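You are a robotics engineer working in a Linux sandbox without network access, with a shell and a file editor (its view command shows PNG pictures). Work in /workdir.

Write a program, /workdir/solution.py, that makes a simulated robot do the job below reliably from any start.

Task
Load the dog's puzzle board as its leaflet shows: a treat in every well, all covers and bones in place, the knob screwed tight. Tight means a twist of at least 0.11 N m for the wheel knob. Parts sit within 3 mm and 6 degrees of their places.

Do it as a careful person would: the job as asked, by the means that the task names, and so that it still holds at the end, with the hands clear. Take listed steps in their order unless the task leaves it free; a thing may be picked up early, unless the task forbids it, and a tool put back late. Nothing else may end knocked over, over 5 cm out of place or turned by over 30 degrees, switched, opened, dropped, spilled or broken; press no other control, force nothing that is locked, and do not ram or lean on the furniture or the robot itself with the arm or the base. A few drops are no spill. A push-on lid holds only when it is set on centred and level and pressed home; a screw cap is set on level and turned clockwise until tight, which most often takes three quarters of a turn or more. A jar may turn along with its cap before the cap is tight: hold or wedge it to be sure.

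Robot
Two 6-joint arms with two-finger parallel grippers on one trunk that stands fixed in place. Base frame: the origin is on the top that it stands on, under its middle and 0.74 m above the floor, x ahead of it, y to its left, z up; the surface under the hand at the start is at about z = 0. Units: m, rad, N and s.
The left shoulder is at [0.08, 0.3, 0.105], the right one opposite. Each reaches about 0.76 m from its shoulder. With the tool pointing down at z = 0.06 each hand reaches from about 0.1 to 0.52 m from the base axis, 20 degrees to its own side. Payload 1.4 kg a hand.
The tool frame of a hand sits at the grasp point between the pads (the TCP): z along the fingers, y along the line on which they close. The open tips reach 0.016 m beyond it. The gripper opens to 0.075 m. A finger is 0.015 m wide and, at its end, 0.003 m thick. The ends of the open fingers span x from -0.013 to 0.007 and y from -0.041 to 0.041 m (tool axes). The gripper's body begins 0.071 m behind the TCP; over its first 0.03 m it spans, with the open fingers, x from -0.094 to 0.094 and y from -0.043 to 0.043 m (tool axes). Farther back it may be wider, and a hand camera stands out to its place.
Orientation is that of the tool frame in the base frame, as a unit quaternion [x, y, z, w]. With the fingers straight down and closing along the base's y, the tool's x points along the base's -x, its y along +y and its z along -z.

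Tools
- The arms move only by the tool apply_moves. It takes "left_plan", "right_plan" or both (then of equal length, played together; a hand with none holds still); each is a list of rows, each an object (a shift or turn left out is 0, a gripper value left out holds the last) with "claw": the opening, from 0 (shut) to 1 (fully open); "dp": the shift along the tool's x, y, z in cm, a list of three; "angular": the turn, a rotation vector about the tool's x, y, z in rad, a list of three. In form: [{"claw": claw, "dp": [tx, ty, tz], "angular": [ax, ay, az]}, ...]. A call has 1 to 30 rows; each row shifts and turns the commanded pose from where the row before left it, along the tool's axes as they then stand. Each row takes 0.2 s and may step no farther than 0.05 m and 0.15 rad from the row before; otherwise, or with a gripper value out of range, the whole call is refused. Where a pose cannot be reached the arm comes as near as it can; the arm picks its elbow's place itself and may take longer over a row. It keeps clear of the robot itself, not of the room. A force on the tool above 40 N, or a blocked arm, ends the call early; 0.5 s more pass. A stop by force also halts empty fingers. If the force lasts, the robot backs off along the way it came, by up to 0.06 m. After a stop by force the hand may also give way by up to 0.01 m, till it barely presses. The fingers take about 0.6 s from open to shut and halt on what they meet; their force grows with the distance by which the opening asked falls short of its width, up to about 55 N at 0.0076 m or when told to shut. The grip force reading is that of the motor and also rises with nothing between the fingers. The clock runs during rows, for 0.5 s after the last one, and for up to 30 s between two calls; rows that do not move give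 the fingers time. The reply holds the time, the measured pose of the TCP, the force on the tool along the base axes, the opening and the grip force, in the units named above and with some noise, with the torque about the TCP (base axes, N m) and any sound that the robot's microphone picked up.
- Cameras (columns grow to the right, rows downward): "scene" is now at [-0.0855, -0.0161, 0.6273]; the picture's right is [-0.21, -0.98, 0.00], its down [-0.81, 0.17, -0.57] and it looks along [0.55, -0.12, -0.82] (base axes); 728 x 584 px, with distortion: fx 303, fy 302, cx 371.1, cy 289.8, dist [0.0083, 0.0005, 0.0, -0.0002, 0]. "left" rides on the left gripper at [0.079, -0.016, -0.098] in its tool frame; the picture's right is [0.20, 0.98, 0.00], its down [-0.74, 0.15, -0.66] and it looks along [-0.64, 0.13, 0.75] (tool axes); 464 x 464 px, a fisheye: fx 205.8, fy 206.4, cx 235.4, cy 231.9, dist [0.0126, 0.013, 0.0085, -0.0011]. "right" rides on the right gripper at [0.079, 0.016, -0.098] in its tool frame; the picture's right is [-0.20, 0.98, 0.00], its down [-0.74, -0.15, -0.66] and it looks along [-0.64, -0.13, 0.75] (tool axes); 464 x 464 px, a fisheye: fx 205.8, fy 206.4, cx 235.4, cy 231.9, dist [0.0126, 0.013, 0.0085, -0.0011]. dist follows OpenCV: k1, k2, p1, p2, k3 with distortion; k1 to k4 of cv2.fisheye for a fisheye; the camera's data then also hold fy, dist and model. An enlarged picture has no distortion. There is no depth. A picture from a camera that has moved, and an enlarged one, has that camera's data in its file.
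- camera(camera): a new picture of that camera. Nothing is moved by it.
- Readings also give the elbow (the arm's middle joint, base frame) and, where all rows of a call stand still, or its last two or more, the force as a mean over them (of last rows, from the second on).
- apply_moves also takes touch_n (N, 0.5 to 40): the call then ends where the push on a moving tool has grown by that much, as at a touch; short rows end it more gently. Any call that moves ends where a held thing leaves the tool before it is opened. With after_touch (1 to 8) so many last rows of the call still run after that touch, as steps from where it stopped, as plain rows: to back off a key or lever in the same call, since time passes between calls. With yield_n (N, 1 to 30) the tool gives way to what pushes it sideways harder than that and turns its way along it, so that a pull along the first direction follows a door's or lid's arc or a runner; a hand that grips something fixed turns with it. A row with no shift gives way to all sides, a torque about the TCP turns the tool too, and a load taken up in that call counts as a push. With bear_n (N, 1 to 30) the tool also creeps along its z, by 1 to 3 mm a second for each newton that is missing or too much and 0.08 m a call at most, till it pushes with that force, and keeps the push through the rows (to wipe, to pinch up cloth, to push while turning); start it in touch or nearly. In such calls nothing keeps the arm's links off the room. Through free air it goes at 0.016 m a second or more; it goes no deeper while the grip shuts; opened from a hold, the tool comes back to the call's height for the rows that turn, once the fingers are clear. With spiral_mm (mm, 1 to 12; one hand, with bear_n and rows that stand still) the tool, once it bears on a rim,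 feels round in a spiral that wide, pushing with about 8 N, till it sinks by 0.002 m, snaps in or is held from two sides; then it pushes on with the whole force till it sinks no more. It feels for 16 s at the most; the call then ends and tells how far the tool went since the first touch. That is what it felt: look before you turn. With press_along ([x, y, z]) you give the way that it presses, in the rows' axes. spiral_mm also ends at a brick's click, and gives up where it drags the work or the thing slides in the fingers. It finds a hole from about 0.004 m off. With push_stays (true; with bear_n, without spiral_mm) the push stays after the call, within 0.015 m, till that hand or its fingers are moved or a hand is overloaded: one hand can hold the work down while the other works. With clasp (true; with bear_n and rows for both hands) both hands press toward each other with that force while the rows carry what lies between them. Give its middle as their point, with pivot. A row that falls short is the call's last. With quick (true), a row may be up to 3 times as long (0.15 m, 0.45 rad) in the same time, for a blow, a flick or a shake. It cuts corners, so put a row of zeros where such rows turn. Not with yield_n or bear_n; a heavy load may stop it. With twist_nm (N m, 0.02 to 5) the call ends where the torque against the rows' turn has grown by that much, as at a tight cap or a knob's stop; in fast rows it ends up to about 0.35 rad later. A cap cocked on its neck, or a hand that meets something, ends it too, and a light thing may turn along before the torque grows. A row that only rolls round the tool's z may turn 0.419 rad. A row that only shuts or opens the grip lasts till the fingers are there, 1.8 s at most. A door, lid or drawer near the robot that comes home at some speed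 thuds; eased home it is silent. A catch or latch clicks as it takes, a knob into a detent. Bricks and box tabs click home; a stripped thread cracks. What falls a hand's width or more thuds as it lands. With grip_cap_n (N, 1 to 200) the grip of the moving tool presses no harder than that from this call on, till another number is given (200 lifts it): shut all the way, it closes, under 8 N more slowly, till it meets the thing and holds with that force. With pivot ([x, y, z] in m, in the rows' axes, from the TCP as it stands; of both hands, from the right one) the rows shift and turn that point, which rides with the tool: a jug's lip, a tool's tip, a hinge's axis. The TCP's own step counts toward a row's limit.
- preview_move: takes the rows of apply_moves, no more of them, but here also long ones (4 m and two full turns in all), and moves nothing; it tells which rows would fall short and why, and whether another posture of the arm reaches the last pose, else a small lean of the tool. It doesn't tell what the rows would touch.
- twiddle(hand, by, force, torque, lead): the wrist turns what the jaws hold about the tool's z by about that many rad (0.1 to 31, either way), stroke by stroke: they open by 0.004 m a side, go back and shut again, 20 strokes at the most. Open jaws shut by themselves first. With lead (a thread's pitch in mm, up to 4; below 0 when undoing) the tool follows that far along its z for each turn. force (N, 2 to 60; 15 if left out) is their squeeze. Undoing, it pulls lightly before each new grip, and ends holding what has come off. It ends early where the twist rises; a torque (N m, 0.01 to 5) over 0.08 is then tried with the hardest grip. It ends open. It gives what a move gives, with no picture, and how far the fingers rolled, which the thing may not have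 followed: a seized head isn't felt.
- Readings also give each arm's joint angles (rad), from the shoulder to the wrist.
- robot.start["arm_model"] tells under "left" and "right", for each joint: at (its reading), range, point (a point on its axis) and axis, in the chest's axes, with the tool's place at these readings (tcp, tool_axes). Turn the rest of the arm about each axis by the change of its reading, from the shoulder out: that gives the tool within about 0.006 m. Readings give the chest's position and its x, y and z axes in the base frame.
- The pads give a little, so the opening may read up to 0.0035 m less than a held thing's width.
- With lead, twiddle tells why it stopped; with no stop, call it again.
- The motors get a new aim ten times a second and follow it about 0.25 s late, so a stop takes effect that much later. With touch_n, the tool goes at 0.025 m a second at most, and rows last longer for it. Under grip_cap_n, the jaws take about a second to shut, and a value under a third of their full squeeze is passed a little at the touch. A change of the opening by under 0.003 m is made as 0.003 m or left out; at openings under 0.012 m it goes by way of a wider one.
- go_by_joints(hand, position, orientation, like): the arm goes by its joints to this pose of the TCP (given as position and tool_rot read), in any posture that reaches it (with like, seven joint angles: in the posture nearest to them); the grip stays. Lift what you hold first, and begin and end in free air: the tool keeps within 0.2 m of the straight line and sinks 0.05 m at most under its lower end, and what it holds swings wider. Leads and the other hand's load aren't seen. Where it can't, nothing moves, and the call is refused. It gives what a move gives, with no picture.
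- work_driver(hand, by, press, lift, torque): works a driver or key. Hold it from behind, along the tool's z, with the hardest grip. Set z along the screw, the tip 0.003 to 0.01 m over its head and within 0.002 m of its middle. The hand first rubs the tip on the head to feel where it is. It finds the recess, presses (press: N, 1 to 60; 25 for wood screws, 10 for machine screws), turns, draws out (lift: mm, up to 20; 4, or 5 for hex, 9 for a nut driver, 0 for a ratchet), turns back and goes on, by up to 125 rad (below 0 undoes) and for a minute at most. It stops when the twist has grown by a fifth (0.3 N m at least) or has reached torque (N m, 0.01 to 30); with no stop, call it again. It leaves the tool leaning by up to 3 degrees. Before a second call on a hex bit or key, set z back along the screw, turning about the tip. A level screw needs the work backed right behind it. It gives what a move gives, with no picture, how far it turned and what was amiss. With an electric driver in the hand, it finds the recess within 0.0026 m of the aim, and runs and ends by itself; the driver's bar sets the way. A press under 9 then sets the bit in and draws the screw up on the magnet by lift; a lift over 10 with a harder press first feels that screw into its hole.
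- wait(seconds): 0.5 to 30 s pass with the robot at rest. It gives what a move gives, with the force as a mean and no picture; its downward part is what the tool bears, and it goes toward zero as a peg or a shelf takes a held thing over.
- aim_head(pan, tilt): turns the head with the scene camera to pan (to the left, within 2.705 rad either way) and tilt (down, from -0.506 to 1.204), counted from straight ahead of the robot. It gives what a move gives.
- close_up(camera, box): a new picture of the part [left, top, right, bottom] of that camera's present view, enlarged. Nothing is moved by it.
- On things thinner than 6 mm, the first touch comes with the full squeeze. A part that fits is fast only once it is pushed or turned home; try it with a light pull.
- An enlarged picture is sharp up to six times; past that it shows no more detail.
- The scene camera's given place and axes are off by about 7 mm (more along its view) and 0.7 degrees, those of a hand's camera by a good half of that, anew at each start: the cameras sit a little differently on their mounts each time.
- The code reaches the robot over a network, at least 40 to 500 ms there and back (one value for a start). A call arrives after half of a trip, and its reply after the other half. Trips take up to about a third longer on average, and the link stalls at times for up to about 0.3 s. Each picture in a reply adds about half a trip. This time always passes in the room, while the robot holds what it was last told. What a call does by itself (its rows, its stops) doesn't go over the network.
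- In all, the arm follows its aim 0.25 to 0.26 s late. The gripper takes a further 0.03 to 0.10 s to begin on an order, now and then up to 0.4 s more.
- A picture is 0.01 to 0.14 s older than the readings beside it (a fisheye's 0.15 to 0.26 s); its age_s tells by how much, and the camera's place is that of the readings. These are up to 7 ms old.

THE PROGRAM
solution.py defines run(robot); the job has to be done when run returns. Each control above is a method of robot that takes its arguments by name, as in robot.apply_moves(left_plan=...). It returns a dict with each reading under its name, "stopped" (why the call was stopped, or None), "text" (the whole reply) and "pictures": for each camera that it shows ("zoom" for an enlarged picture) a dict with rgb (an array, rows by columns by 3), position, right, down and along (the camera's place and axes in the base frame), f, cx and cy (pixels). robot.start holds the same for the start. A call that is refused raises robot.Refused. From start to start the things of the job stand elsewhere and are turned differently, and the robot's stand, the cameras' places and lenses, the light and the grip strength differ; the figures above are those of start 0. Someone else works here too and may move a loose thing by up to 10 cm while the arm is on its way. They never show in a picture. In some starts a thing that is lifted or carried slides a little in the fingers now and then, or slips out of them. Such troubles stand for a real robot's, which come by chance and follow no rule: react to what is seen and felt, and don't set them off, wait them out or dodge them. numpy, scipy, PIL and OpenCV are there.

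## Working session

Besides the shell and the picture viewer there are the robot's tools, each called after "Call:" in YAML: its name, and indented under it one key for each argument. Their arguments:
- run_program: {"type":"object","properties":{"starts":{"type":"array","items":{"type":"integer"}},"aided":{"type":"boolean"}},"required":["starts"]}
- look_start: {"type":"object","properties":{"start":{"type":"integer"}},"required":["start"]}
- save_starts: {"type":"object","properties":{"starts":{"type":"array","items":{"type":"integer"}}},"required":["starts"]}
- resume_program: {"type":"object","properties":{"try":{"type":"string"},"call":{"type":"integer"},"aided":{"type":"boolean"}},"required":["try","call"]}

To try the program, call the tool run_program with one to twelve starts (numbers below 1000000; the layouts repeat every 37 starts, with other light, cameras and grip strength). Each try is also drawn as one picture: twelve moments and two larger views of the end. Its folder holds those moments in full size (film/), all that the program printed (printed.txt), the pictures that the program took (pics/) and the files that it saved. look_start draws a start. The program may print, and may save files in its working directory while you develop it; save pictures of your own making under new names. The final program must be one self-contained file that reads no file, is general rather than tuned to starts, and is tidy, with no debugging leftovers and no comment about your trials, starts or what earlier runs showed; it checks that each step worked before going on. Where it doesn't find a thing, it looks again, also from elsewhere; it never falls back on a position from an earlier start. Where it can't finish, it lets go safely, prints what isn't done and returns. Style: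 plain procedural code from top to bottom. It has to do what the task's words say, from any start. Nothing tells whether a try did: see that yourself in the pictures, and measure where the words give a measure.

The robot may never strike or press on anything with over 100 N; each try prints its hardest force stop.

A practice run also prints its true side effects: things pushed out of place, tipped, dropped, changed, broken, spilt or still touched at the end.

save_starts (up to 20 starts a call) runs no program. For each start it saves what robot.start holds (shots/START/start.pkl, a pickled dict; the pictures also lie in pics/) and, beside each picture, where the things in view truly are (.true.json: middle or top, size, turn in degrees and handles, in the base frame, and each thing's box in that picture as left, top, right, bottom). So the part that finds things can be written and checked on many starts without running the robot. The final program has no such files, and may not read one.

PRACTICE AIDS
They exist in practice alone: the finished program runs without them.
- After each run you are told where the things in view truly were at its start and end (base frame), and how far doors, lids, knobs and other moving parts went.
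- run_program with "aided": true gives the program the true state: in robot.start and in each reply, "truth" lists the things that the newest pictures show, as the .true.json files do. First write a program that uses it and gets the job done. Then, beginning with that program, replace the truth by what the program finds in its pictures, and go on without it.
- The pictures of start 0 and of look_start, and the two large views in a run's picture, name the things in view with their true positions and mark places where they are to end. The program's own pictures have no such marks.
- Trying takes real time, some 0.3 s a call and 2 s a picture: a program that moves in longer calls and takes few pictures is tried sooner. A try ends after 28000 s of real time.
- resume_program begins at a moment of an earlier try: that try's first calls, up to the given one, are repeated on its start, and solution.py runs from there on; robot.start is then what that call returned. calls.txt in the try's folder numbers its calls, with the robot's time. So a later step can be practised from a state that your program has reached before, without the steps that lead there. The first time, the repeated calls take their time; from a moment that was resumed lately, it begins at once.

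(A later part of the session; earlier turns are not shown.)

```bash
cd /workdir && cat src/c_motion.py
```

```text
# ---------------------------------------------------------------- what is in the way

def finger(side, opening):
    """Points on a finger in the tool's frame."""
    return np.array([(x, side * (opening / MM / 2 + y), z) for z, x_from, x_to, thick in FINGER
                     for x in np.linspace(x_from, x_to, 4) for y in (0, thick)]) * MM


def hand_points(hand, opening):
    """Points on the hand in the tool's frame, and the extra room that each has to stand for."""
    fingers = np.vstack([finger(side, opening) for side in (-1, 1)])
    body = np.vstack([box(np.linspace(-94, 10, 6), np.linspace(-43, 43, 5), [-71]), box([-94], (-43, 43), [-105]),
                      box((40, 62, 79, 95), np.array([-17, 0, 17]) - 16 * SIDE[hand], (-76, -115)),
                      box((-84, -4), (-40, 40), (-166, -240))]) * MM
    return np.vstack([fingers, body]), np.r_[np.zeros(len(fingers)), np.full(len(body), 12 * MM)]


def ground(S, xy, margin=0.0):
    """The height of table, tray and board at places in the base frame."""
    height = np.maximum(BOARD_TOP + relief(local(S['board'], xy), margin), 0)
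    beyond = (abs(local(S['tray'], xy)) - TRAY_HALF).max(-1) - margin
    return np.maximum(height, np.where(beyond > 0, 0, np.where(beyond > -12 * MM - 2 * margin, TRAY_RIM, TRAY_FLOOR)))


def skyline(S, xy, margin, skip=None):
    """The height of all known things but the part skip, each taken as wider by margin."""
    height = ground(S, xy, margin)
    for part in S['parts']:
        if part is not skip:
            shape = PARTS[part['kind']]
            T = part['pose']
            off = distance(xy, T[:2, 3]) - margin
            steps = [(shape['radius'], shape['height'])]
            if part['kind'] in ('wheel', 'slider'):
                steps = [(shape['radius'], 9 * MM), (shape['width'] / 2, shape['height'])]
            for radius, top in steps:
                height = np.where(off < radius, np.maximum(height, T[2, 3] + top), height)
    return height


def intrusion(S, hand, points):
    """For each set of points, how deep it reaches over other people's things or into the robot's own room."""
    xy, z = points[..., :2], points[..., 2]
    cells = (xy - [MAP_X[0], MAP_Y[0]]) / MAP_CELL
    strange = sample(S['clutter'], cells[..., ::-1]) + 15 * MM
    other = FOOT['left' if hand == 'right' else 'right']
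    parked = 0.075 - np.hypot(np.maximum(xy[..., 0] - np.where(z > 0.3, 0.28, other[0]), 0), xy[..., 1] - other[1])
    own = 0.065 - distance(xy, FOOT[hand])
    mast = 0.05 - np.hypot(xy[..., 0] - 0.01 + 0.2 * z, xy[..., 1])
    return np.maximum(np.max([strange, 3 * parked, 3 * own, 3 * mast], 0).max(-1), 0)


def wall_gap(S, hand, q, points):
    """For each posture, with its points on the hand, how far hand and elbow stay from the table's two ends."""
    elbow = 0.02 + 0.264 * np.sin(q[:, 1]) - 0.06 * np.maximum(np.cos(q[:, 1] + q[:, 2]), 0) - 0.045
    corners = FOOT[hand][1] + (elbow * np.sin(q[:, 0]))[:, None] + np.cos(q[:, :1]) * [-0.045, 0.045]
    y = np.hstack([corners, points[..., 1]])
    return np.minimum(y - S['walls'][0], S['walls'][1] - y).min(1)


def body_gap(hand, q):
    """For each set of joint readings, how far the hand stays from the arm's foot, the upper arm and the mast."""
    upper, fore, wrist = (Rotation.from_euler('ZY', np.c_[q[:, 0], pitch]) for pitch in np.cumsum(q[:, 1:4], 1).T)
    outward = np.c_[np.cos(q[:, 0]), np.sin(q[:, 0]), np.zeros(len(q))]
    shoulder = FOOT[hand] + 0.02 * outward
    elbow = shoulder + upper.apply([0, 0, 0.264])
    centre = elbow + fore.apply([-0.06, 0, 0.245]) + wrist.apply([0, 0, 0.074])
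    axes = (wrist * Rotation.from_euler('XZ', q[:, 4:])).as_matrix()
    balls = centre[:, None] + (HAND_BALLS[:, :3] * MM + WRIST_TO_TCP) @ np.swapaxes(axes, 1, 2)
    rods = [(FOOT[hand] - [0.032, 0, 0.105], FOOT[hand] - [0, 0, 0.038] - 0.068 * outward, 0.107),
            (shoulder, elbow, 0.036), (np.array([0.035, 0, 0]), np.array([-0.175, 0, 0.5]), 0.022)]
    gaps = []
    for a, b, radius in rods:
        toward, along = balls - a[..., None, :], (b - a)[..., None, :]
        share = np.clip((toward * along).sum(-1) / (along * along).sum(-1), 0, 1)
        gaps.append(np.linalg.norm(toward - share[..., None] * along, axis=-1) - radius - HAND_BALLS[:, 3] * MM)
    return np.min(gaps, (0, 2))


def strain(S, hand, tools, opening, rise, skip=None, caution=1.0):
    """How awkward each of many tool poses is, with a lift by rise; inf where it can't be had.

    Poses like those at which the hand has failed before count as more awkward."""
    offsets = S['errors'][hand][:6]
    q = backward(hand, tools)
    room = np.minimum(joint_room(q - offsets), joint_room(backward(hand, raised(tools, rise)) - offsets))
    able = room > 0.06 * caution
    cost = np.where(able, 8 * np.maximum(0.2 - room, 0), np.inf)
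    if able.any():
        points, extra = hand_points(hand, opening)
        points = spread_out(tools[able], points)
        for margin, price in ((1.5 * MM * caution, 5), (4 * MM, 0.7), (9 * MM, 0.5)):
            gap = (points[..., 2] - skyline(S, points[..., :2], margin + extra, skip) - extra / 2).min(1)
            cost[able] += price * np.clip((2 * MM - gap) / (2 * MM), 0, 1 if price < 1 else 5)
            if price > 1 and caution == 1:
                cost[able] += np.where(gap < 0.5 * MM, np.inf, 0)
        depth = intrusion(S, hand, points)
        gap = wall_gap(S, hand, q[able], points)
        cost[able] += np.where((depth > 0.06) | (gap < 8 * MM * caution), np.inf, depth / (6 * MM) + 3 * ramp(gap, 0.03, 0))
        cost[able] += 16 * ramp(body_gap(hand, q[able] - offsets), 22 * MM, -18 * MM) ** 2
    for T in S['shunned'][hand]:
        unlike = np.sum((tools - T)[:, :3] ** 2 * [8, 8, 8, 1600], (1, 2))
        cost += 5 * np.exp(-unlike)
    return cost


# ---------------------------------------------------------------- moving an arm

def order(S, control, **arguments):
    """Gives the robot an order and keeps its readings. Tells whether it ran to its end."""
    S['now'] = getattr(S['robot'], control)(**arguments)
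    if S['now']['stopped']: log('   STOPPED', control, S['now']['time_s'], S['now']['stopped'])  #DBG
    if 'sound' in S['now']['text'] or 'heard' in S['now']['text']: log('   TEXT', [l for l in S['now']['text'].split('\n') if 'sound' in l or 'heard' in l])  #DBG
    S['calls'] = S.get('calls', 0) + 1  #DBG
    return not S['now']['stopped']


def reading(S, hand):
    return pose(Rotation.from_quat(S['now'][hand + '_tool_rot']).as_matrix(), S['now'][hand + '_position'])


def joints_now(S, hand):
    return backward(hand, reading(S, hand))


def tool_now(S, hand):
    return true_tool(hand, S['errors'][hand], joints_now(S, hand))


def jaws(S, hand, opening, force=200):
    """Opens or shuts the fingers and gives the width at which they stand."""
    rows = [{'claw': float(np.clip(opening / FULL_OPENING, 0, 1))}, {'dp': [0, 0, 0]}]
    order(S, 'apply_moves', grip_cap_n=force, **{hand + '_plan': rows})
    return S['now'][hand + '_grip_width']


def follow(S, hand, path, opening=None, aim=None, **options):
    """Takes the arm through a list of joint readings, a row for each, and lets it come to rest.

    aim is the posture that the arm was last told to take, if something has kept it from there."""
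    poses = [reading(S, hand) if aim is None else forward(hand, aim)] + [forward(hand, q) for q in path]
    rows = []
    for before, after in zip(poses, poses[1:]):
        step = untwist(inv(before) @ after)
        pieces = int(max(np.linalg.norm(step[:3]) / 0.048, np.linalg.norm(step[3:]) / 0.145)) + 1
        for k in range(pieces):
            turned = twist(step * k / pieces)[:3, :3]
            rows.append({'dp': (100 * step[:3] @ turned / pieces).tolist(), 'angular': (step[3:] / pieces).tolist()})
    rows += [{'dp': [0, 0, 0]}, {'dp': [0, 0, 0]}]
    if opening is not None:
        rows[0]['claw'] = float(min(opening / FULL_OPENING, 1))
    return all(order(S, 'apply_moves', **{hand + '_plan': rows[k:k + 30]}, **options) for k in range(0, len(rows), 30))


def lines(S, hand, corners, pace):
    """Joint readings, pace apart, that take the tool in straight lines through a list of poses."""
    path = []
    for start, end in zip([tool_now(S, hand)] + corners, corners):
        step = untwist(inv(start) @ end)
        count = int(max(np.linalg.norm(step[:3]) / pace, np.linalg.norm(step[3:]) / 0.1)) + 1
        path += [joints_for(S, hand, start @ twist(step * (k + 1) / count)) for k in range(count)]
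    return list(np.clip(path, JOINT_LOW, JOINT_HIGH))


def straight(S, hand, T, pace=10 * MM, **options):
    return follow(S, hand, lines(S, hand, [T], pace), **options)


def press(S, hand, corners, pace=2.5 * MM):
    """Aims the tool at poses that it may be kept from, then eases off where it has got to."""
    path = lines(S, hand, corners, pace)
    if follow(S, hand, path):
        log('      pressed', (tool_now(S, hand)[:3, 3] - corners[-1][:3, 3]) / MM, S['now'][hand + '_contact_force'])  #DBG
        follow(S, hand, [joints_now(S, hand)], aim=path[-1])


def settle(S, hand, T, within=0.7 * MM, tries=4):
    """Moves the tool to the pose T and takes out what the joints' friction leaves. Tells whether the way was free."""
    lead = np.zeros(3)
    for _ in range(tries):
        if not straight(S, hand, T):
            return False
        now = tool_now(S, hand)
        log('      settle', (now[:3, 3] - T[:3, 3]) / MM, untwist(inv(T) @ now)[3:] / DEG)  #DBG
        if apart(now, T) < within and abs(now[2, 3] - T[2, 3]) < max(within, 1 * MM):
            break
        lead += T[:3, 3] - now[:3, 3]
        if np.linalg.norm(lead) > 11 * MM:
            log('   BLOCKED', lead / MM, S['now'][hand + '_contact_force'], body_gap(hand, joints_now(S, hand)[None]) / MM)  #DBG
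            S['shunned'][hand].append(T)
            follow(S, hand, [joints_now(S, hand)], aim=joints_for(S, hand, shift(*lead) @ now))
            return False
    return True


def through(hand, corners):
    """Joint readings, a row apart, that lead gently from each of a list of postures to the next."""
    path = []
    for a, b in zip(corners, corners[1:]):
        poses = [forward(hand, q) for q in np.linspace(a, b, 5)]
        steps = np.array([untwist(inv(A) @ B) for A, B in zip(poses, poses[1:])])
        count = int(5 * max(np.linalg.norm(steps[:, :3], axis=1).max() / 0.045,
                            np.linalg.norm(steps[:, 3:], axis=1).max() / 0.14)) + 1
        t = np.arange(1, count + 1) / count
        path += [a + (b - a) * share for share in t - 0.04 * np.sin(2 * np.pi * t)]
    return path


def above(S, hand, T, height):
    """The joint readings that put the tool that high over the pose T, leaning outward where they must."""
    T = raised(T, height)
    outward = np.arctan2(*(T[1::-1, 3] - FOOT[hand][1::-1]))
    postures = []
    for lean in np.arange(0, 40, 3) * DEG:
        R = rz(outward) @ ry(-lean) @ rz(-outward) @ T[:3, :3]
        postures.append(joints_for(S, hand, pose(R, T[:3, 3])))
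        if joint_room(postures[-1]) > 0.03:
            break
    return np.clip(max(postures, key=joint_room), JOINT_LOW + 0.02, JOINT_HIGH - 0.02)


def lifted(S, hand, q, height):
    """The posture q with the tool brought up to at least that height."""
    T = true_tool(hand, S['errors'][hand], q)
    return q if T[2, 3] >= height else above(S, hand, T, height - T[2, 3])


def travel(S, hand, goal, opening=None):
    """Takes the arm to the joint readings goal, as low as is safe for the hand and what it holds."""
    if S['out'] not in (None, hand):
        park(S, S['out'])
    S['out'] = hand
    part = S['held']
    points, extra = hand_points(hand, opening or S['now'][hand + '_grip_width'])
    if part:
        rim = apply(inv(part['grip']), ring(PARTS[part['kind']]['radius'], count=16))
        points, extra = np.vstack([points, rim]), np.r_[extra, np.full(len(rim), 10 * MM)]
    start = joints_now(S, hand)
    best = (np.inf, None)
    for drawn_in in (0.0, 0.5, 1.0):
        for height in np.arange(0.06, 0.2, 0.015):
            a, b = lifted(S, hand, start, height), lifted(S, hand, goal, height)
            inner = [np.r_[q[0], q[1:4] + drawn_in * (DRAWN_IN - q[1:4]), q[4:]] for q in (a, b)]
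            corners = [start]
            for q in (a, *inner, b, goal):
                if abs(q - corners[-1]).max() > 1e-6:
                    corners.append(q)
            postures = np.vstack([np.linspace(p, q, int(abs(q - p).max() / 0.08) + 2)
                                  for p, q in zip(corners, corners[1:] or corners)])
            swept = spread_out(np.array([true_tool(hand, S['errors'][hand], q, np.full(4, 1.0)) for q in postures]), points)
            gap = swept[..., 2] - np.maximum(skyline(S, swept[..., :2], 12 * MM + extra, part), PARTS['cup']['height'])
            shortfall = np.maximum(18 * MM - gap.min(1), 0) + intrusion(S, hand, swept)
            shortfall += 3 * np.maximum(20 * MM - wall_gap(S, hand, postures, swept), 0)
            shortfall += np.maximum(5 * MM - body_gap(hand, postures), 0)
            unavoidable = np.maximum(shortfall[0] - 5 * MM * np.arange(len(postures)),
                                     shortfall[-1] - 5 * MM * np.arange(len(postures))[::-1])
            risk = np.maximum(shortfall - np.maximum(unavoidable, 0), 0).max()
            cost = risk + 0.02 * height + 0.004 * drawn_in
            if cost < best[0]:
                best = (cost, corners, risk, height, drawn_in)
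            if risk == 0:
                break
        if best[2] == 0:
            break
    log('    travel', hand, 'risk', best[2] / MM, 'height', best[3], 'in', best[4])  #DBG
    done = follow(S, hand, through(hand, best[1]), opening)
    log('      miss', (reading(S, hand)[:3, 3] - forward(hand, goal)[:3, 3]) / MM, (joints_now(S, hand) - goal) / DEG)  #DBG
    return done


def park(S, hand):
    """Draws the arm up, out of the other arm's way and out of the head camera's view."""
    S['out'] = None
    for _ in range(3):
        start = joints_now(S, hand)
        if abs(start - PARKED).max() < 0.08:
            break
        follow(S, hand, through(hand, [start, lifted(S, hand, start, 0.14), np.r_[start[0], RAISED[1:]], RAISED, PARKED]))
```

```bash
cd /workdir && cat src/d_look.py
```

```text
# ---------------------------------------------------------------- looking

def photograph(S, camera, points=None):
    """A camera's picture or, with points, an enlarged one that just holds them."""
    robot = S['robot']
    eye, fingers = S.get('head'), []
    if camera in HANDS:
        tool = tool_now(S, camera)
        eye = tool @ mount(camera, S['errors'][camera])
        leeway = box((-3, 3), (-3, 3), (-3, 3))[:, None] * MM
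        fingers = [apply(tool, (finger(side, S['now'][camera + '_grip_width']) + leeway).reshape(-1, 3)) for side in (-1, 1)]
    if points is None:
        raw = robot.camera(camera=camera)['pictures'][camera]
    else:
        lens = S['lenses'][camera]
        size = np.array(lens['rgb'].shape[1::-1])
        uv = project(lens, apply(inv(eye), points))
        half = np.clip((np.ptp(uv, axis=0) / size).max(), 0.14, 0.7) * size / 2
        middle = np.clip((uv.max(0) + uv.min(0)) / 2, half, size - half)
        raw = robot.close_up(camera=camera, box=[int(v) for v in (*(middle - half), *(middle + half))])['pictures']['zoom']
    pic = develop(raw, S['gains'][camera], eye, fingers)
    if fingers: pic.update(hand=camera, opening=S['now'][camera + '_grip_width'], tool=tool)  #DBG
    S['pics'] = S.get('pics', 0) + 1; pic['n'] = S['pics']  #DBG
    if S['board'] is not None:
        pic['board_pose'] = S['board']
        pic['uncovered'] = 1 - shadow(pic, [apply(part['pose'], solid) for part in S['parts']
                                            for solid in SOLIDS[part['kind']]])
    return pic


def envelope(kind, T, margin):
    """Points round a part at the pose T."""
    shape = PARTS[kind]
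    return apply(T, np.vstack([ring(shape['radius'] + margin, z, count=12) for z in (0, shape['height'])]))


def slab(T, half, low, high):
    return apply(T, box((-half[0], half[0]), (-half[1], half[1]), (low, high)))


def move_board(S, T):
    """Notes where the board now lies, and with it all that is in place on it."""
    S['board'] = upright(T[:2, 3], BOARD_TOP, yaw_of(T))
    for part in S['parts']:
        if part['place']:
            part['pose'] = S['board'] @ part['place']['rest']


def best_alignment(pic, guesses, spread, reaches):
    """Of some guesses at the board's pose in the camera, the one that fits best once refined, and how well."""
    best = (None, 0.0)
    for guess in guesses:
        T, fitting, wanted = align([pic], board_edges, guess, guess, spread, np.eye(4), reaches)
        if fitting / max(wanted, 150) > best[1]:
            best = (T, fitting / max(wanted, 150))
    return best


def board_from_head(S):
    """The board's pose in the head camera's frame, or None."""
    pic = photograph(S, 'scene')
    spots = [spot_slab(pic, 2 * colour(pic, 'board') - colour(pic, 'wood'), BOARD_HALF, BOARD_TOP)]
    for spot in spots + ([S['board']] if S['board'] is not None else []):
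        zoom = photograph(S, 'scene', slab(spot, BOARD_HALF + 0.025, -BOARD_TOP, POST_TOP))
        zoom.pop('uncovered', None)
        guesses = [guess for turn in (0, np.pi) for askew in (-3 * DEG, 0, 3 * DEG) for guess in
                   board_guesses(zoom, inv(zoom['pose']) @ spot @ upright((0, 0), 0, turn + askew), 1.5 * DEG, 0.25 * DEG)[:1]]
        T, fit = best_alignment(zoom, guesses, np.array([0.02, 0.02, 0.015, DEG, DEG, 5 * DEG]), (10, 6, 4, 3, 2, 2))
        log('  board from head', fit); keep(S, 'headboard', zoom, board=T)  #DBG
        if fit > 0.5:
            return T
    return None


def board_from_hand(S, pics, near):
    """The board's pose as a hand's pictures show it, truest at the pose near in its frame; or None."""
    eye = pics[0]['pose']
    prior = inv(eye) @ S['board']
    spread = np.array([0.01, 0.01, 1.5 * MM, 0.3 * DEG, 0.3 * DEG, 3 * DEG])
    T, fitting, wanted = align(pics[:1], board_edges, prior, prior, spread, near, (7, 4, 2.5, 2))
    if fitting < max(0.55 * wanted, 40):
        log('      board search', fitting, wanted)  #DBG
        T, _ = best_alignment(pics[0], board_guesses(pics[0], prior, 7 * DEG, DEG), 2 * spread, (10, 6, 4, 2.5))
        if T is None:
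            return None
    T, fitting, wanted = align(pics, board_edges, T, prior, spread, near, (3, 2, 2))
    log('      board', fitting, wanted, untwist(inv(prior @ near) @ T @ near) / np.repeat([MM, DEG], 3))  #DBG
    keep(S, 'handboard', pics[0], board=T)  #DBG
    if fitting < max(0.55 * wanted, 40):
        return None
    move_board(S, eye @ T)
    return eye @ T


def loose_parts(S, camera, pic, kind, near, count, reach=None):
    """The poses of up to count loose parts of a kind that a picture shows, within reach of the place near."""
    shape = PARTS[kind]
    xs, ys = (MAP_X, MAP_Y) if reach is None else [(at - reach - shape['radius'], at + reach + shape['radius']) for at in near]
    spots = []
    for level in (0.0, BOARD_TOP):
        for score, xy in spot_parts(pic, kind, level, xs, ys):
            z = ground(S, xy[None], 0.5 * shape['radius'])[0]
            on_board = (abs(local(S['board'], xy)) < BOARD_HALF).all()
            taken = any(part['place'] and part['kind'] == kind and distance(xy, part['pose'][:2, 3]) < 1.3 * shape['radius']
                        for part in S['parts'])
            if on_board == (level > 0) and not taken:
                on_tray = kind == 'treat' and (z > 0 or on_board)
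                spots.append((score + 0.5 * on_tray - distance(xy, near) * (0.4 if reach is None else 6), xy, z))
    found = []
    for _, xy, z in sorted(spots, key=lambda spot: -spot[0])[:count + 4]:
        if len(found) < count and all(distance(xy, T[:2, 3]) > shape['radius'] for T in found):
            zoom = photograph(S, camera, envelope(kind, upright(xy, z), 12 * MM))
            T, fit = fit_standing(zoom, kind, xy, z)
            T = upright(T[:2, 3], T[2, 3], yaw_of(T))
            if kind != 'treat' and ground(S, xy[None], shape['radius'])[0] > 0 or z > TRAY_FLOOR:
                T, fit = fit_askew(zoom, kind, [upright(xy, z, yaw_of(T) + turn) for turn in np.array([0, 20, -20]) * DEG], T, fit)
            log('    spot', kind, camera, xy / MM, z / MM, 'fit', fit, versus(S, kind, T)); keep(S, 'spot', zoom, kind=kind, T=T, fit=fit)  #DBG
            if fit > GOOD_FIT and all(apart(T, other) > 1.3 * shape['radius'] for other in found):
                found.append(T)
    return found


def new_part(kind, T):
    return dict(kind=kind, pose=T, place=None, grip=None)


def forget(S, part):
    """Strikes a part that isn't where it was from the list."""
    S['parts'] = [other for other in S['parts'] if other is not part]


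def loose_ones(S, kind):
    return [part for part in S['parts'] if part['kind'] == kind and not part['place']]


def all_known(S, kind):
    return sum(part['kind'] == kind for part in S['parts']) >= PARTS[kind]['count']


def map_clutter(S, pic):
    """Maps how deep each spot of the table lies inside anything that is no thing of the job."""
    known = [slab(S['board'], BOARD_HALF + 5 * MM, -BOARD_TOP, 0), slab(S['tray'], TRAY_HALF + 10 * MM, 0, TRAY_RIM)]
    known += [envelope(part['kind'], part['pose'], 5 * MM) for part in S['parts']]
    bare, places = from_above(pic, np.maximum(colour(pic, 'table'), shadow(pic, known)), 0.0, MAP_CELL)
    strange = cv2.morphologyEx(np.uint8(bare < 0.5), cv2.MORPH_CLOSE, np.ones((3, 3)))
    strange = cv2.morphologyEx(strange, cv2.MORPH_OPEN, np.ones((3, 3))) > 0
    sideways = places[0, :, 1]
    open_top = sideways[(~strange)[(places[:, 0, 0] > 0.2) & (places[:, 0, 0] < 0.55)].mean(0) > 0.25]
    S['walls'] = (min(open_top.min(), -0.385), max(open_top.max(), 0.385))
    regions = ndimage.label(~strange)[0]
    strange |= np.bincount(regions.ravel())[regions] * MAP_CELL ** 2 < 0.03
    strange &= (places[..., 0] > 0.17) | (abs(places[..., 1]) > 0.38)
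    S['clutter'] = (ndimage.distance_transform_edt(strange) - ndimage.distance_transform_edt(~strange)) * MAP_CELL
    log('  walls', S['walls']); keep(S, 'map', pic, clutter=S['clutter'], known=known)  #DBG


def survey(S, trusted=None):
    """Looks over the table with the head camera; the part trusted has just been seen from nearer."""
    if S['out']:
        park(S, S['out'])
    T = board_from_head(S)
    if T is None and S['board'] is None:
        raise Unfinished('the board was not found')
    if T is not None:
        move_board(S, S['head'] @ T)
    pic = photograph(S, 'scene')
    S['tray'] = raised(spot_slab(pic, colour(pic, 'bone'), TRAY_HALF, TRAY_RIM), -TRAY_RIM)
    log('  survey board', versus(S, 'board', S['board']), 'tray', S['tray'][:2, 3] / MM, yaw_of(S['tray']) / DEG)  #DBG
    S['parts'] = [part for part in S['parts'] if part['place'] or part is S['held'] or part is trusted]
    for kind, shape in PARTS.items():
        kept = [part for part in S['parts'] if part['kind'] == kind]
        again = trusted is not None and trusted['kind'] == kind
        if len(kept) < shape['count']:
            found = loose_parts(S, 'scene', pic, kind, S['board'][:2, 3], shape['count'] - len(kept) + again)
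            found = [T for T in found if not again or apart(T, trusted['pose']) > 1.5 * shape['radius']]
            S['parts'] += [new_part(kind, T) for T in found[:shape['count'] - len(kept)]]
    map_clutter(S, pic)
    log('  survey found', {kind: sum(p['kind'] == kind for p in S['parts']) for kind in PARTS})  #DBG


def search(S, kind):
    """Looks for the missing parts of a kind with each hand, all over its reach."""
    for hand in HANDS:
        for swing in np.array([0, -35, -70, 35, 70]) * DEG * SIDE[hand]:
            for radius in (0.22, 0.42):
                T = pose(rz(swing) @ ry(np.pi - 10 * DEG), FOOT[hand] + rz(swing) @ [radius, 0, 0.09])
                if not all_known(S, kind) and strain(S, hand, T[None], FULL_OPENING, 0)[0] < 3:
                    travel(S, hand, joints_for(S, hand, T), FULL_OPENING)
                    known = loose_ones(S, kind)
                    for seen in loose_parts(S, hand, photograph(S, hand), kind, T[:2, 3], len(known) + 1, 0.2):
                        if all(apart(seen, part['pose']) > 1.5 * PARTS[kind]['radius'] for part in known):
                            S['parts'].append(new_part(kind, seen))


# ---------------------------------------------------------------- looking at a place

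def same_way(kind, T, like):
    """The pose T of a part, turned by whole periods so as to lie nearest to the pose like."""
    return turned(T, wrap(yaw_of(T) - yaw_of(like), PARTS[kind]['period']) + yaw_of(like) - yaw_of(T))


def near(S, part, place):
    """Whether a part lies on a place of its kind, or on the way into it."""
    return (part['kind'] == place['kind'] and part['pose'][2, 3] > TRAY_RIM
            and min(apart(part['pose'], S['board'] @ T) for T in place['way']) < PARTS[part['kind']]['radius'])


def filled(S, place):
    return any(part['place'] is place for part in S['parts'])


def sits(kind, T, rest):
    """Whether a part at the pose T lies as it does at the pose rest."""
    off = untwist(inv(rest) @ same_way(kind, T, rest))
    if kind == 'treat':
        return np.hypot(*off[:2]) < WELL_RADIUS - PARTS[kind]['radius'] + 1.5 * MM and off[2] < 4 * MM
    return np.hypot(*off[:2]) < 2.2 * MM and abs(off[2]) < 2.2 * MM and np.linalg.norm(off[3:]) < 4 * DEG


def lying(S, camera, place):
    """The pose, in the board's frame, of the part that a camera sees on a place or on the way into it; or None."""
    kind, rest = place['kind'], place['rest']
    zoom = photograph(S, camera, np.vstack([envelope(kind, S['board'] @ T, 10 * MM) for T in place['way']]))
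    board = S['board'] if camera == 'scene' else board_from_hand(S, [photograph(S, camera), zoom], rest)
    if board is None:
        return None
    zoom['board_pose'] = board
    spread = np.array([5 * MM, 5 * MM, 0.5 * MM, 0.7 * DEG, 0.7 * DEG, 10 * DEG if PARTS[kind]['period'] else 0.01 * DEG])
    T, fit = fit_part(zoom, kind, [board @ rest], spread, slack=4 * MM)
    short_of = place['way'][::4] + [raised(place['release'], h) for h in np.linspace(0, place['lift'], 4)]
    T, fit = fit_askew(zoom, kind, [board @ guess for guess in short_of], T, fit)
    log('     check', camera, place['name'], fit, untwist(inv(board @ rest) @ T) / np.repeat([MM, DEG], 3), versus(S, kind, T)); keep(S, 'check', zoom, kind=kind, T=T, fit=fit, prior=board @ rest)  #DBG
    return inv(board) @ T if fit > GOOD_FIT else None


def inspect(S, camera, place):
    """Looks at a place and lists the part that lies there, as in place if it sits right. Gives that part, or None."""
    kind = place['kind']
    T = lying(S, camera, place)
    S['parts'] = [part for part in S['parts'] if not near(S, part, place)]
    if T is None:
        return None
    part = new_part(kind, S['board'] @ T)
    S['parts'].append(part)
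    if sits(kind, T, place['rest']) and (kind != 'knob' or S['tight']):
        part['place'] = place
    if not part['place']: log('   NOT SEATED', place['name'])  #DBG
    return part


def look_at(S, place):
    """Takes either hand over a place, turned a new way each time, and inspects it from there."""
    tools = (S['board'] @ raised(place['rest'], LOOK + RECESS) @ GRIPS[place['kind']]).reshape(-1, 4, 4)
    costs = np.array([strain(S, hand, tools, FULL_OPENING, 0) for hand in HANDS])
    costs += np.pi - np.arccos(tools[:, 2, 2]) + S['dice'].uniform(0, 0.5, costs.shape)
    side, k = np.unravel_index(costs.argmin(), costs.shape)
    if np.isfinite(costs[side, k]) and travel(S, HANDS[side], above(S, HANDS[side], tools[k], 0), FULL_OPENING):
        inspect(S, HANDS[side], place)


# ---------------------------------------------------------------- learning the arms' errors

def viewpoints(S, hand, count):
    """Safe and widely different postures in which the hand's camera has a good view of the board."""
    dice = S['dice']
    tools = np.array([pose(rz(yaw) @ ry(np.pi - 25 * DEG * tilt) @ rx(15 * DEG * side),
                           [*(S['board'][:2, 3] + 0.3 * np.array([x, y])), 0.145 + 0.02 * z])
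                      for yaw, (x, y, z, tilt, side) in zip(dice.uniform(-np.pi, np.pi, 4000), dice.uniform(-1, 1, (4000, 5)))])
    tools = tools[joint_room(backward(hand, tools)) > 0.12]
    tools = tools[strain(S, hand, raised(tools, -0.04), FULL_OPENING, 0.04) < 1.2]
    seen = spread_out(np.linalg.inv(tools @ mount(hand, ERRORS_MEAN)), apply(S['board'], BOARD_POINTS[::5]))
    away = np.linalg.norm(seen, axis=2)
    clear = (seen[..., 2] > 0.6 * away) & (seen[..., 1] < 0.1 * away)
    view = (clear * ramp(away, 0.45, 0.25)).mean(1)
    postures = backward(hand, tools[np.argsort(-view)[:max(len(view) // 3, count)]])
    chosen = list(postures[:1])
    while 0 < len(chosen) < min(count, len(postures)):
        gaps = np.linalg.norm((postures[:, None] - np.array(chosen)) * [1.5, 1, 1, 1.5, 3, 0.7], axis=2).min(1)
        chosen.append(postures[gaps.argmax()])
    log('  viewpoints', hand, len(view), np.sort(view)[[-1, -max(len(view) // 3, 1)]])  #DBG
    return chosen


def fit_errors(S, hands, views):
    """Finds the errors of these arms, and the board's place, that best explain the views."""
    board = S['board']
    size = len(ERRORS_MEAN)

    def unpack(x):
        errors = {hand: ERRORS_MEAN + ERRORS_SPREAD * x[3 + k * size:3 + (k + 1) * size] for k, hand in enumerate(hands)}
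        return errors, board @ upright(0.01 * x[:2], 0, DEG * x[2])

    def misfits(x):
        errors, placed = unpack(x)
        gaps = np.array([untwist(inv(placed @ eye) @ true_tool(hand, errors[hand], q, load) @ mount(hand, errors[hand]))
                         for hand, q, load, eye in views]) / np.repeat([0.5 * MM, 0.12 * DEG], 3)
        return gaps / (1 + (gaps ** 2).mean(1, keepdims=True) / 9) ** 0.25

    start = np.concatenate([np.zeros(3)] + [(S['errors'][hand] - ERRORS_MEAN) / ERRORS_SPREAD for hand in hands])
    x = least_squares(lambda x: np.r_[x, misfits(x).ravel()], start, method='lm', ftol=1e-3).x
    errors, placed = unpack(x)
    S['errors'].update(errors)
    move_board(S, placed)
    return np.sqrt((misfits(x) ** 2).mean(1))


def board_views(S, hand):
    """Looks at the board from many postures, learning on the way. Stops early if it is missed twice running."""
    views, missed = [], 0
    for posture in viewpoints(S, hand, 14):
        travel(S, hand, np.clip(posture - S['errors'][hand][:6], JOINT_LOW, JOINT_HIGH), FULL_OPENING)
        pic = photograph(S, hand)
        guesses = board_guesses(pic, inv(pic['pose']) @ S['board'], (10 if len(views) < 3 else 5) * DEG, DEG)
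        T, fit = best_alignment(pic, guesses, np.repeat([0.03, 5 * DEG], 3), (14, 10, 7, 5, 3, 2, 2))
        log('   view', hand, posture, 'fit', fit, T is not None and untwist(inv(S['board'] @ inv(T)) @ pic['pose']) / np.repeat([MM, DEG], 3)); keep(S, 'calib', pic, board=T)  #DBG
        missed = 0 if fit > 0.6 else missed + 1
        if not missed:
            q = joints_now(S, hand)
            views.append((hand, q, loads(hand, q), inv(T)))
            fit_errors(S, [hand], views)
        if len(views) == 10 or missed == 2:
            break
    park(S, hand)
    return views


def calibrate(S):
    """Learns each arm's errors from views of the board, and the head camera's from the board's place."""
    views = {}
    seen = board_from_head(S)
    for _ in range(7):
        hand = next(hand for hand in HANDS if hand not in views)
        S['errors'][hand] = ERRORS_MEAN.copy()
        views[hand] = board_views(S, hand)
        before, seen = seen, board_from_head(S)
        corners = [slab(T, BOARD_HALF, 0, 0)[:, :2] for T in (before, seen) if T is not None]
        if len(corners) < 2 or abs(corners[0] - corners[1]).max() > 3 * MM:
            views = {}
            survey(S)
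        elif len(views[hand]) < 6:
            del views[hand]
            move_board(S, S['head'] @ seen)
        elif len(views) == len(HANDS):
            misfit = fit_errors(S, HANDS, views['left'] + views['right'])
            log('  calibrated', misfit, versus(S, 'board', S['board'])); [log('   ', h, S['errors'][h][:6] / DEG, S['errors'][h][17:20] / MM) for h in HANDS]  #DBG
            S['head'] = S['board'] @ inv(seen)
            return
    raise Unfinished('the hand cameras could not measure the board')
```

```bash
cd /workdir && sed -n 1,330p src/e_task.py
```

```text
# ---------------------------------------------------------------- planning

TILTS = np.array([0, 8, -8, 16, -16, 23, -23, 29, -29, 35, -35]) * DEG
TURN_STEP = 10 * DEG
TURNS = np.arange(36) * TURN_STEP
LOOK = 45 * MM
FINGER_GAP = 7 * MM
PAD = np.array([-1 * MM, 0, FINGER_END - 4 * MM])


def places():
    """Where the parts go, in the leaflet's order and the board's frame.

    A part is lined up to within play at lift over release, lowered to release, and takes its way to rest."""
    def place(kind, name, xy, z, play, hover=3 * MM, rest=None):
        release = upright(xy, z)
        rest = release if rest is None else rest
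        way = list(np.linspace(release, rest, int(np.linalg.norm(rest - release) / (2 * MM)) + 1))
        return dict(kind=kind, name=name, release=release, way=way, rest=rest, lift=hover - z, play=play)

    found = [place('treat', f'treat {k + 1}', well, (0 if k < 3 else -RECESS) - 1 * MM, 1.2 * MM,
                   rest=upright(well, -depth)) for k, (well, depth) in enumerate(WELLS)]
    found.append(place('wheel', 'wheel', POST, 0.0, 0.35 * MM, POST_TOP + 2.5 * MM))
    found.append(place('knob', 'knob', POST, KNOB_ON, 0.4 * MM, POST_TOP + 2.5 * MM, upright(POST, KNOB_HOME)))
    found += [place('cup', f'cup {k + 1}', seat, -RECESS, 0.35 * MM) for k, seat in enumerate(SEATS)]
    found += [place('slider', f'slider {k + 1}', (x, TRACK_MOUTH), -RECESS, 0.45 * MM, rest=upright((x, TRACK_END), -RECESS))
              for k, x in enumerate(TRACKS)]
    found += [place('bone', f'bone {k + 1}', (x, TRACK_MOUTH), -RECESS, 0.6 * MM) for k, x in enumerate(TRACKS)]
    return found


def grips(kind):
    """The tool's poses in a part's frame with which it may be gripped, by tilt and by turn."""
    table = np.zeros((len(TILTS), len(TURNS), 4, 4))
    for i, tilt in enumerate(TILTS):
        height = PARTS[kind]['tip'] + 4 * MM * np.cos(tilt) + 7 * MM * abs(np.sin(tilt))
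        for k, turn in enumerate(TURNS):
            R = rz(turn) @ ry(np.pi - tilt)
            pad = [0, -15 * MM * np.sin(turn) if kind == 'bone' else 0, height]
            table[i, k] = pose(R, pad - R @ PAD)
    return table


GRIPS = {kind: grips(kind) for kind in PARTS}


def grip_width(kind, grip):
    """What the fingers hold; a bone is taken end to end or across the two lobes at one end."""
    return 39 * MM if kind == 'bone' and abs(grip[0, 1]) > 0.7 else PARTS[kind]['width']


def like_turns(kind):
    """The turns, in steps, that leave a part the same."""
    return np.arange(0, len(TURNS), max(round(PARTS[kind]['period'] / TURN_STEP), 1))


def clearing(kind):
    """How far the fingers rise from their grip on a part until they are clear of it."""
    return PARTS[kind]['height'] - PARTS[kind]['tip'] + 4 * MM


def grip_strain(S, hand, part, T, gap=FINGER_GAP, rise=0.0):
    """The strain of each grip on a part at the pose T, by tilt and by turn."""
    kind = part['kind']
    cost = strain(S, hand, (T @ GRIPS[kind]).reshape(-1, 4, 4), PARTS[kind]['width'] + 2 * gap,
                  max(rise, clearing(kind)), part)
    cost = cost.reshape(len(TILTS), len(TURNS))
    if kind == 'bone':
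        cost += np.where(abs(np.sin(2 * TURNS)) > 0.01, np.inf, 1.5 * abs(np.sin(TURNS)))
    return cost


def place_strain(S, hand, part, place):
    """The strain of each grip at a place, with all that has to be done there.

    A slider is best held across its track, where it has little play: that way it can't swing in the fingers."""
    cost = grip_strain(S, hand, part, S['board'] @ place['release'], 3 * MM, place['lift'])
    if part['kind'] == 'slider':
        cost = np.maximum(cost, grip_strain(S, hand, part, S['board'] @ place['rest'], 3 * MM)) + 2 * np.cos(TURNS) ** 2
    if part['kind'] == 'knob':
        cost = np.max([np.roll(cost, k, 1) for k in range(7)], 0)
    return cost


def best_grip(kind, taking, giving):
    """The least strain of a carry between two poses with these strains, and the grip that has it."""
    total = taking + np.min([np.roll(giving, -k, 1) for k in like_turns(kind)], 0) + (TILTS[:, None] / (14 * DEG)) ** 2
    i, k = np.unravel_index(total.argmin(), total.shape)
    return total[i, k], GRIPS[kind][i, k]


def free_spots(S, part):
    """Level, empty places where a part can be set down for a while, those amid the arms first."""
    shape = PARTS[part['kind']]
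    if part['kind'] == 'treat':
        xy = apply(S['board'], box(np.arange(-145, 150, 10), np.arange(-65, 66, 13), [0]) * MM)[:, :2]
        z, room = BOARD_TOP, shape['radius'] + 3 * MM
    else:
        xy = box(np.arange(0.15, 0.5, 0.02), np.arange(-0.44, 0.45, 0.02), [0])[:, :2]
        z, room = 0.0, shape['radius'] + 20 * MM
    around = xy[:, None] + np.vstack([ring(r, count=16) for r in np.linspace(0, room, 4)])[:, :2]
    free = (abs(skyline(S, around, 0.0, part) - z) < 0.5 * MM).all(1)
    free &= sample(S['clutter'], ((around - [MAP_X[0], MAP_Y[0]]) / MAP_CELL)[..., ::-1]).max(1) < 0
    xy = xy[free]
    spots = []
    for k in np.argsort(distance(xy, (0.2, 0.0))):
        if len(spots) < 12 and all(distance(xy[k], T[:2, 3]) > (0.03 if z else 0.07) for T in spots):
            spots.append(upright(xy[k], z))
    return spots


def plan(S, part, place):
    """The strain, hand and grip of the best way to a place, and the spot of a stop on the way if it needs one."""
    kind = part['kind']
    taking = {hand: grip_strain(S, hand, part, part['pose']) for hand in HANDS}
    giving = {hand: place_strain(S, hand, part, place) for hand in HANDS}
    best = min(((*best_grip(kind, taking[hand], giving[hand]), hand, None) for hand in HANDS), key=lambda way: way[0])
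    stop_price = 3.0 + 3.0 * part.get('stops', 0)
    for spot in free_spots(S, part) if best[0] > stop_price else []:
        tables = None
        for k in range(0, round(PARTS[kind]['period'] / TURN_STEP) or 1, 3):
            if tables is None or kind == 'bone':
                there = {hand: grip_strain(S, hand, part, turned(spot, TURNS[k])) for hand in HANDS}
                tables = there
            else:
                there = {hand: np.roll(tables[hand], -k, 1) for hand in HANDS}
            onward = min(best_grip(kind, there[hand], giving[hand])[0] for hand in HANDS)
            for hand in HANDS:
                cost, grip = best_grip(kind, taking[hand], there[hand])
                if cost + onward + stop_price < best[0]:
                    best = (cost + onward + stop_price, grip, hand, turned(spot, TURNS[k]))
    return best


def choose(S, place):
    """The loose part to take next, with its plan: one that lies on the place first, then one on the board."""
    loose = loose_ones(S, place['kind'])
    if not loose:
        raise Unfinished(f'no loose {place["kind"]} was found')
    on_board = [part for part in loose if part['pose'][2, 3] > TRAY_RIM]
    there = [part for part in loose if near(S, part, place)]
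    for group in [there] if there else [on_board, loose[:3], loose]:
        ways = [(*plan(S, part, place), part) for part in group]
        cost, grip, hand, spot, part = min(ways, key=lambda way: way[0], default=[np.inf] * 5)
        if np.isfinite(cost):
            log('  plan', hand, cost, 'tilt', (np.pi - lean_of(grip)) / DEG, 'turn', np.arctan2(-grip[0, 1], grip[1, 1]) / DEG, 'from', part['pose'][:3, 3] / MM, 'via', spot is not None and spot[:3, 3] / MM)  #DBG
            return part, hand, grip, spot
    raise Unfinished(f'the {place["kind"]} is out of reach')


def best_turn(S, hand, part, poses):
    """Of the turns that leave the held part the same, the one that suits the hand best at these poses; or None."""
    turns = TURNS[like_turns(part['kind'])]
    opening = part['width'] + 6 * MM
    cost = np.max([strain(S, hand, np.array([turned(T, turn) @ part['grip'] for turn in turns]), opening,
                          clearing(part['kind']), part, 0.4)
                   for T in poses], 0)
    cost = cost + 0.02 * np.array([abs(wrap(yaw_of(poses[0]) + turn - yaw_of(part['pose']))) for turn in turns])
    return turns[cost.argmin()] if np.isfinite(cost.min()) else None


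# ---------------------------------------------------------------- picking up and setting down

def withdraw(S, hand, rise):
    """Lifts the tool straight up by rise, and on to the height from which it looks."""
    tool = tool_now(S, hand)
    path = [joints_for(S, hand, raised(tool, share * rise)) for share in (0.15, 0.4, 0.7, 1.0)]
    path = list(np.clip(path, JOINT_LOW, JOINT_HIGH))
    follow(S, hand, path + list(np.linspace(path[-1], above(S, hand, tool, LOOK), 3)[1:]))


def find_again(S, hand, part):
    """Measures a loose part from above. Tells whether it still lies about where it was last seen."""
    kind, expected = part['kind'], part['pose']
    found = loose_parts(S, hand, photograph(S, hand), kind, expected[:2, 3], 1, 0.13)
    if not found:
        forget(S, part)
        return False
    part['pose'] = same_way(kind, found[0], expected)
    if apart(part['pose'], expected) > 15 * MM or abs(wrap(yaw_of(part['pose']) - yaw_of(expected))) > 10 * DEG:
        log('   MOVED', kind, (part['pose'][:3, 3] - expected[:3, 3]) / MM)  #DBG
        survey(S, part)
        return False
    return True


def take_hold(S, hand, part, grip):
    """Measures a part from close by and grips it. Tells whether it is held; if not, the hand has drawn back."""
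    kind, seen = part['kind'], part['pose']
    part['width'] = grip_width(kind, grip)
    straight(S, hand, raised(seen @ grip, clearing(kind)), opening=part['width'] + 2 * FINGER_GAP)
    zoom = photograph(S, hand, envelope(kind, seen, 8 * MM))
    spread = np.array([0.01, 0.01, 1 * MM, 0.2 * DEG, 0.2 * DEG, 10 * DEG if PARTS[kind]['period'] else 1e-3])
    T, fit = fit_part(zoom, kind, [seen], spread, slack=5 * MM)
    log('    near look', fit, (T[:3, 3] - seen[:3, 3]) / MM, versus(S, kind, T)); keep(S, 'near', zoom, kind=kind, T=T, fit=fit)  #DBG
    if fit > GOOD_FIT:
        settle(S, hand, T @ grip, 1 * MM, 3)
        miss = untwist(inv(T @ grip) @ tool_now(S, hand))
        if np.hypot(*miss[:2]) < 3 * MM and abs(miss[2]) < 5 * MM:
            width = jaws(S, hand, 0, PARTS[kind]['force'])
            log('    gripped', width / MM, S['now'][hand + '_gripper_force'])  #DBG
            if abs(width - part['width'] + 1 * MM) < 4.5 * MM:
                centred = inv(tool_now(S, hand)) @ T
                centred[1, 3] = 0
                part['grip'] = inv(centred)
                S['held'] = part
                return holding(S, hand)
            jaws(S, hand, part['width'] + 2 * FINGER_GAP)
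    log('   NO GRIP', kind)  #DBG
    S['shunned'][hand].append(seen @ grip)
    withdraw(S, hand, clearing(kind))
    return False


def holding(S, hand):
    """Whether the part is still in the fingers; one that has slipped out is no longer known."""
    part = S['held']
    if part is None:
        return False
    part['pose'] = tool_now(S, hand) @ inv(part['grip'])
    if S['now'][hand + '_grip_width'] > 0.6 * part['width']:
        return True
    log('   LOST', part['kind'], S['now'][hand + '_grip_width'], part['pose'][:3, 3] / MM)  #DBG
    S['held'] = None
    forget(S, part)
    return False


def measure_held(S, hand, zoom):
    """Finds how the part sits in the fingers. Tells whether it was seen there."""
    part = S['held']
    kind, tool = part['kind'], tool_now(S, hand)
    prior = tool @ inv(part['grip'])
    pivot = part['grip'] @ shift(*PAD)
    spin = 3 * DEG if PARTS[kind]['period'] else 0.01 * DEG
    spread = np.array([1.5 * MM, 1.5 * MM, 0.5 * MM, 0.4 * DEG, 1 * DEG, spin])
    T, fit = fit_part(zoom, kind, [prior], spread, pivot, 3 * MM)
    if fit < CLOSE_FIT:
        for slid in np.array([0, 3, 6, -3]) * MM:
            for swung in np.array([0, 5, -5, 10, -10, 16, -16]) * DEG:
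                guess = prior @ pivot @ twist([0, 0, slid, 0, swung, 0]) @ inv(pivot)
                other, other_fit = fit_part(zoom, kind, [guess], spread * [2, 1, 3, 1, 3, 1], pivot, 4 * MM)
                if other_fit > fit + 0.1:
                    T, fit = other, other_fit
            if fit > CLOSE_FIT:
                break
        log('      held search')  #DBG
    log('      held', fit, untwist(inv(prior @ pivot) @ T @ pivot) / np.repeat([MM, DEG], 3)); keep(S, 'held', zoom, kind=kind, T=T, fit=fit, prior=prior)  #DBG
    if fit > GOOD_FIT:
        part['pose'], part['grip'] = T, inv(T) @ tool
    return fit > GOOD_FIT


def let_go(S, hand, gap=3 * MM):
    """Opens the fingers a little and lifts them clear."""
    part = S['held']
    part['pose'] = tool_now(S, hand) @ inv(part['grip'])
    S['held'] = None
    jaws(S, hand, part['width'] + 2 * gap)
    withdraw(S, hand, clearing(part['kind']))


def set_down(S, hand, spot):
    """Sets the held part down on a free spot."""
    part = S['held']
    turn = best_turn(S, hand, part, [spot])
    if turn is None:
        return False
    spot = turned(spot, turn)
    travel(S, hand, above(S, hand, spot @ part['grip'], 25 * MM))
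    if holding(S, hand):
        measure_held(S, hand, photograph(S, hand, envelope(part['kind'], part['pose'], 10 * MM)))
        settle(S, hand, spot @ part['grip'], 2 * MM, 2)
    if holding(S, hand):
        let_go(S, hand, 5 * MM)
        part['pose'] = upright(part['pose'][:2, 3], spot[2, 3], yaw_of(part['pose']))
        part['stops'] = part.get('stops', 0) + 1
    return True


def put_aside(S, hand):
    """Frees the hand by setting what it holds on any free spot or, failing that, on what lies under it."""
    if holding(S, hand):
        part = S['held']
        if not any(set_down(S, hand, turned(spot, yaw)) for spot in free_spots(S, part) for yaw in TURNS[::9]):
            below = skyline(S, part['pose'][None, :2, 3], PARTS[part['kind']]['radius'], part)[0]
            straight(S, hand, raised(tool_now(S, hand), below - part['pose'][2, 3]))
            let_go(S, hand)
            forget(S, part)


# ---------------------------------------------------------------- fitting a part in

def sight(S, hand, target):
    """Measures board and held part in one view. Gives the board's pose and how the part lies against target in it."""
    part = S['held']
    both = np.vstack([envelope(part['kind'], T, 8 * MM) for T in (part['pose'], S['board'] @ target)])
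    pics = [photograph(S, hand), photograph(S, hand, both)]
    board = board_from_hand(S, pics, target)
    if board is None:
        return None, None
    pics[1]['board_pose'] = board
    measure_held(S, hand, pics[1])
    miss = untwist(inv(board @ target) @ part['pose'])
    log('     miss', miss / np.repeat([MM, DEG], 3))  #DBG
    return board, miss


def line_up(S, hand, over, play):
    """Brings the held part to a pose in the board's frame. Gives the board's pose as last seen, or None."""
    part = S['held']
    board = None
    for look in range(8):
        if not holding(S, hand):
            return None
        board, miss = sight(S, hand, over)
        if board is None:
            return None
        aside = np.hypot(*miss[:2])
        if aside < play * (1 + look / 5) and abs(miss[2]) < 2.5 * MM and np.linalg.norm(miss[3:]) < 1.5 * DEG:
            break
        if aside > 12 * MM:
            travel(S, hand, above(S, hand, board @ over @ part['grip'], 15 * MM))
        elif not settle(S, hand, board @ over @ part['grip'], play):
            return None
    return board


def sink(S, hand, board, target, enough):
    """Pushes the held part lightly down to a pose in the board's frame, nudging and wiggling it off a rim.
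```

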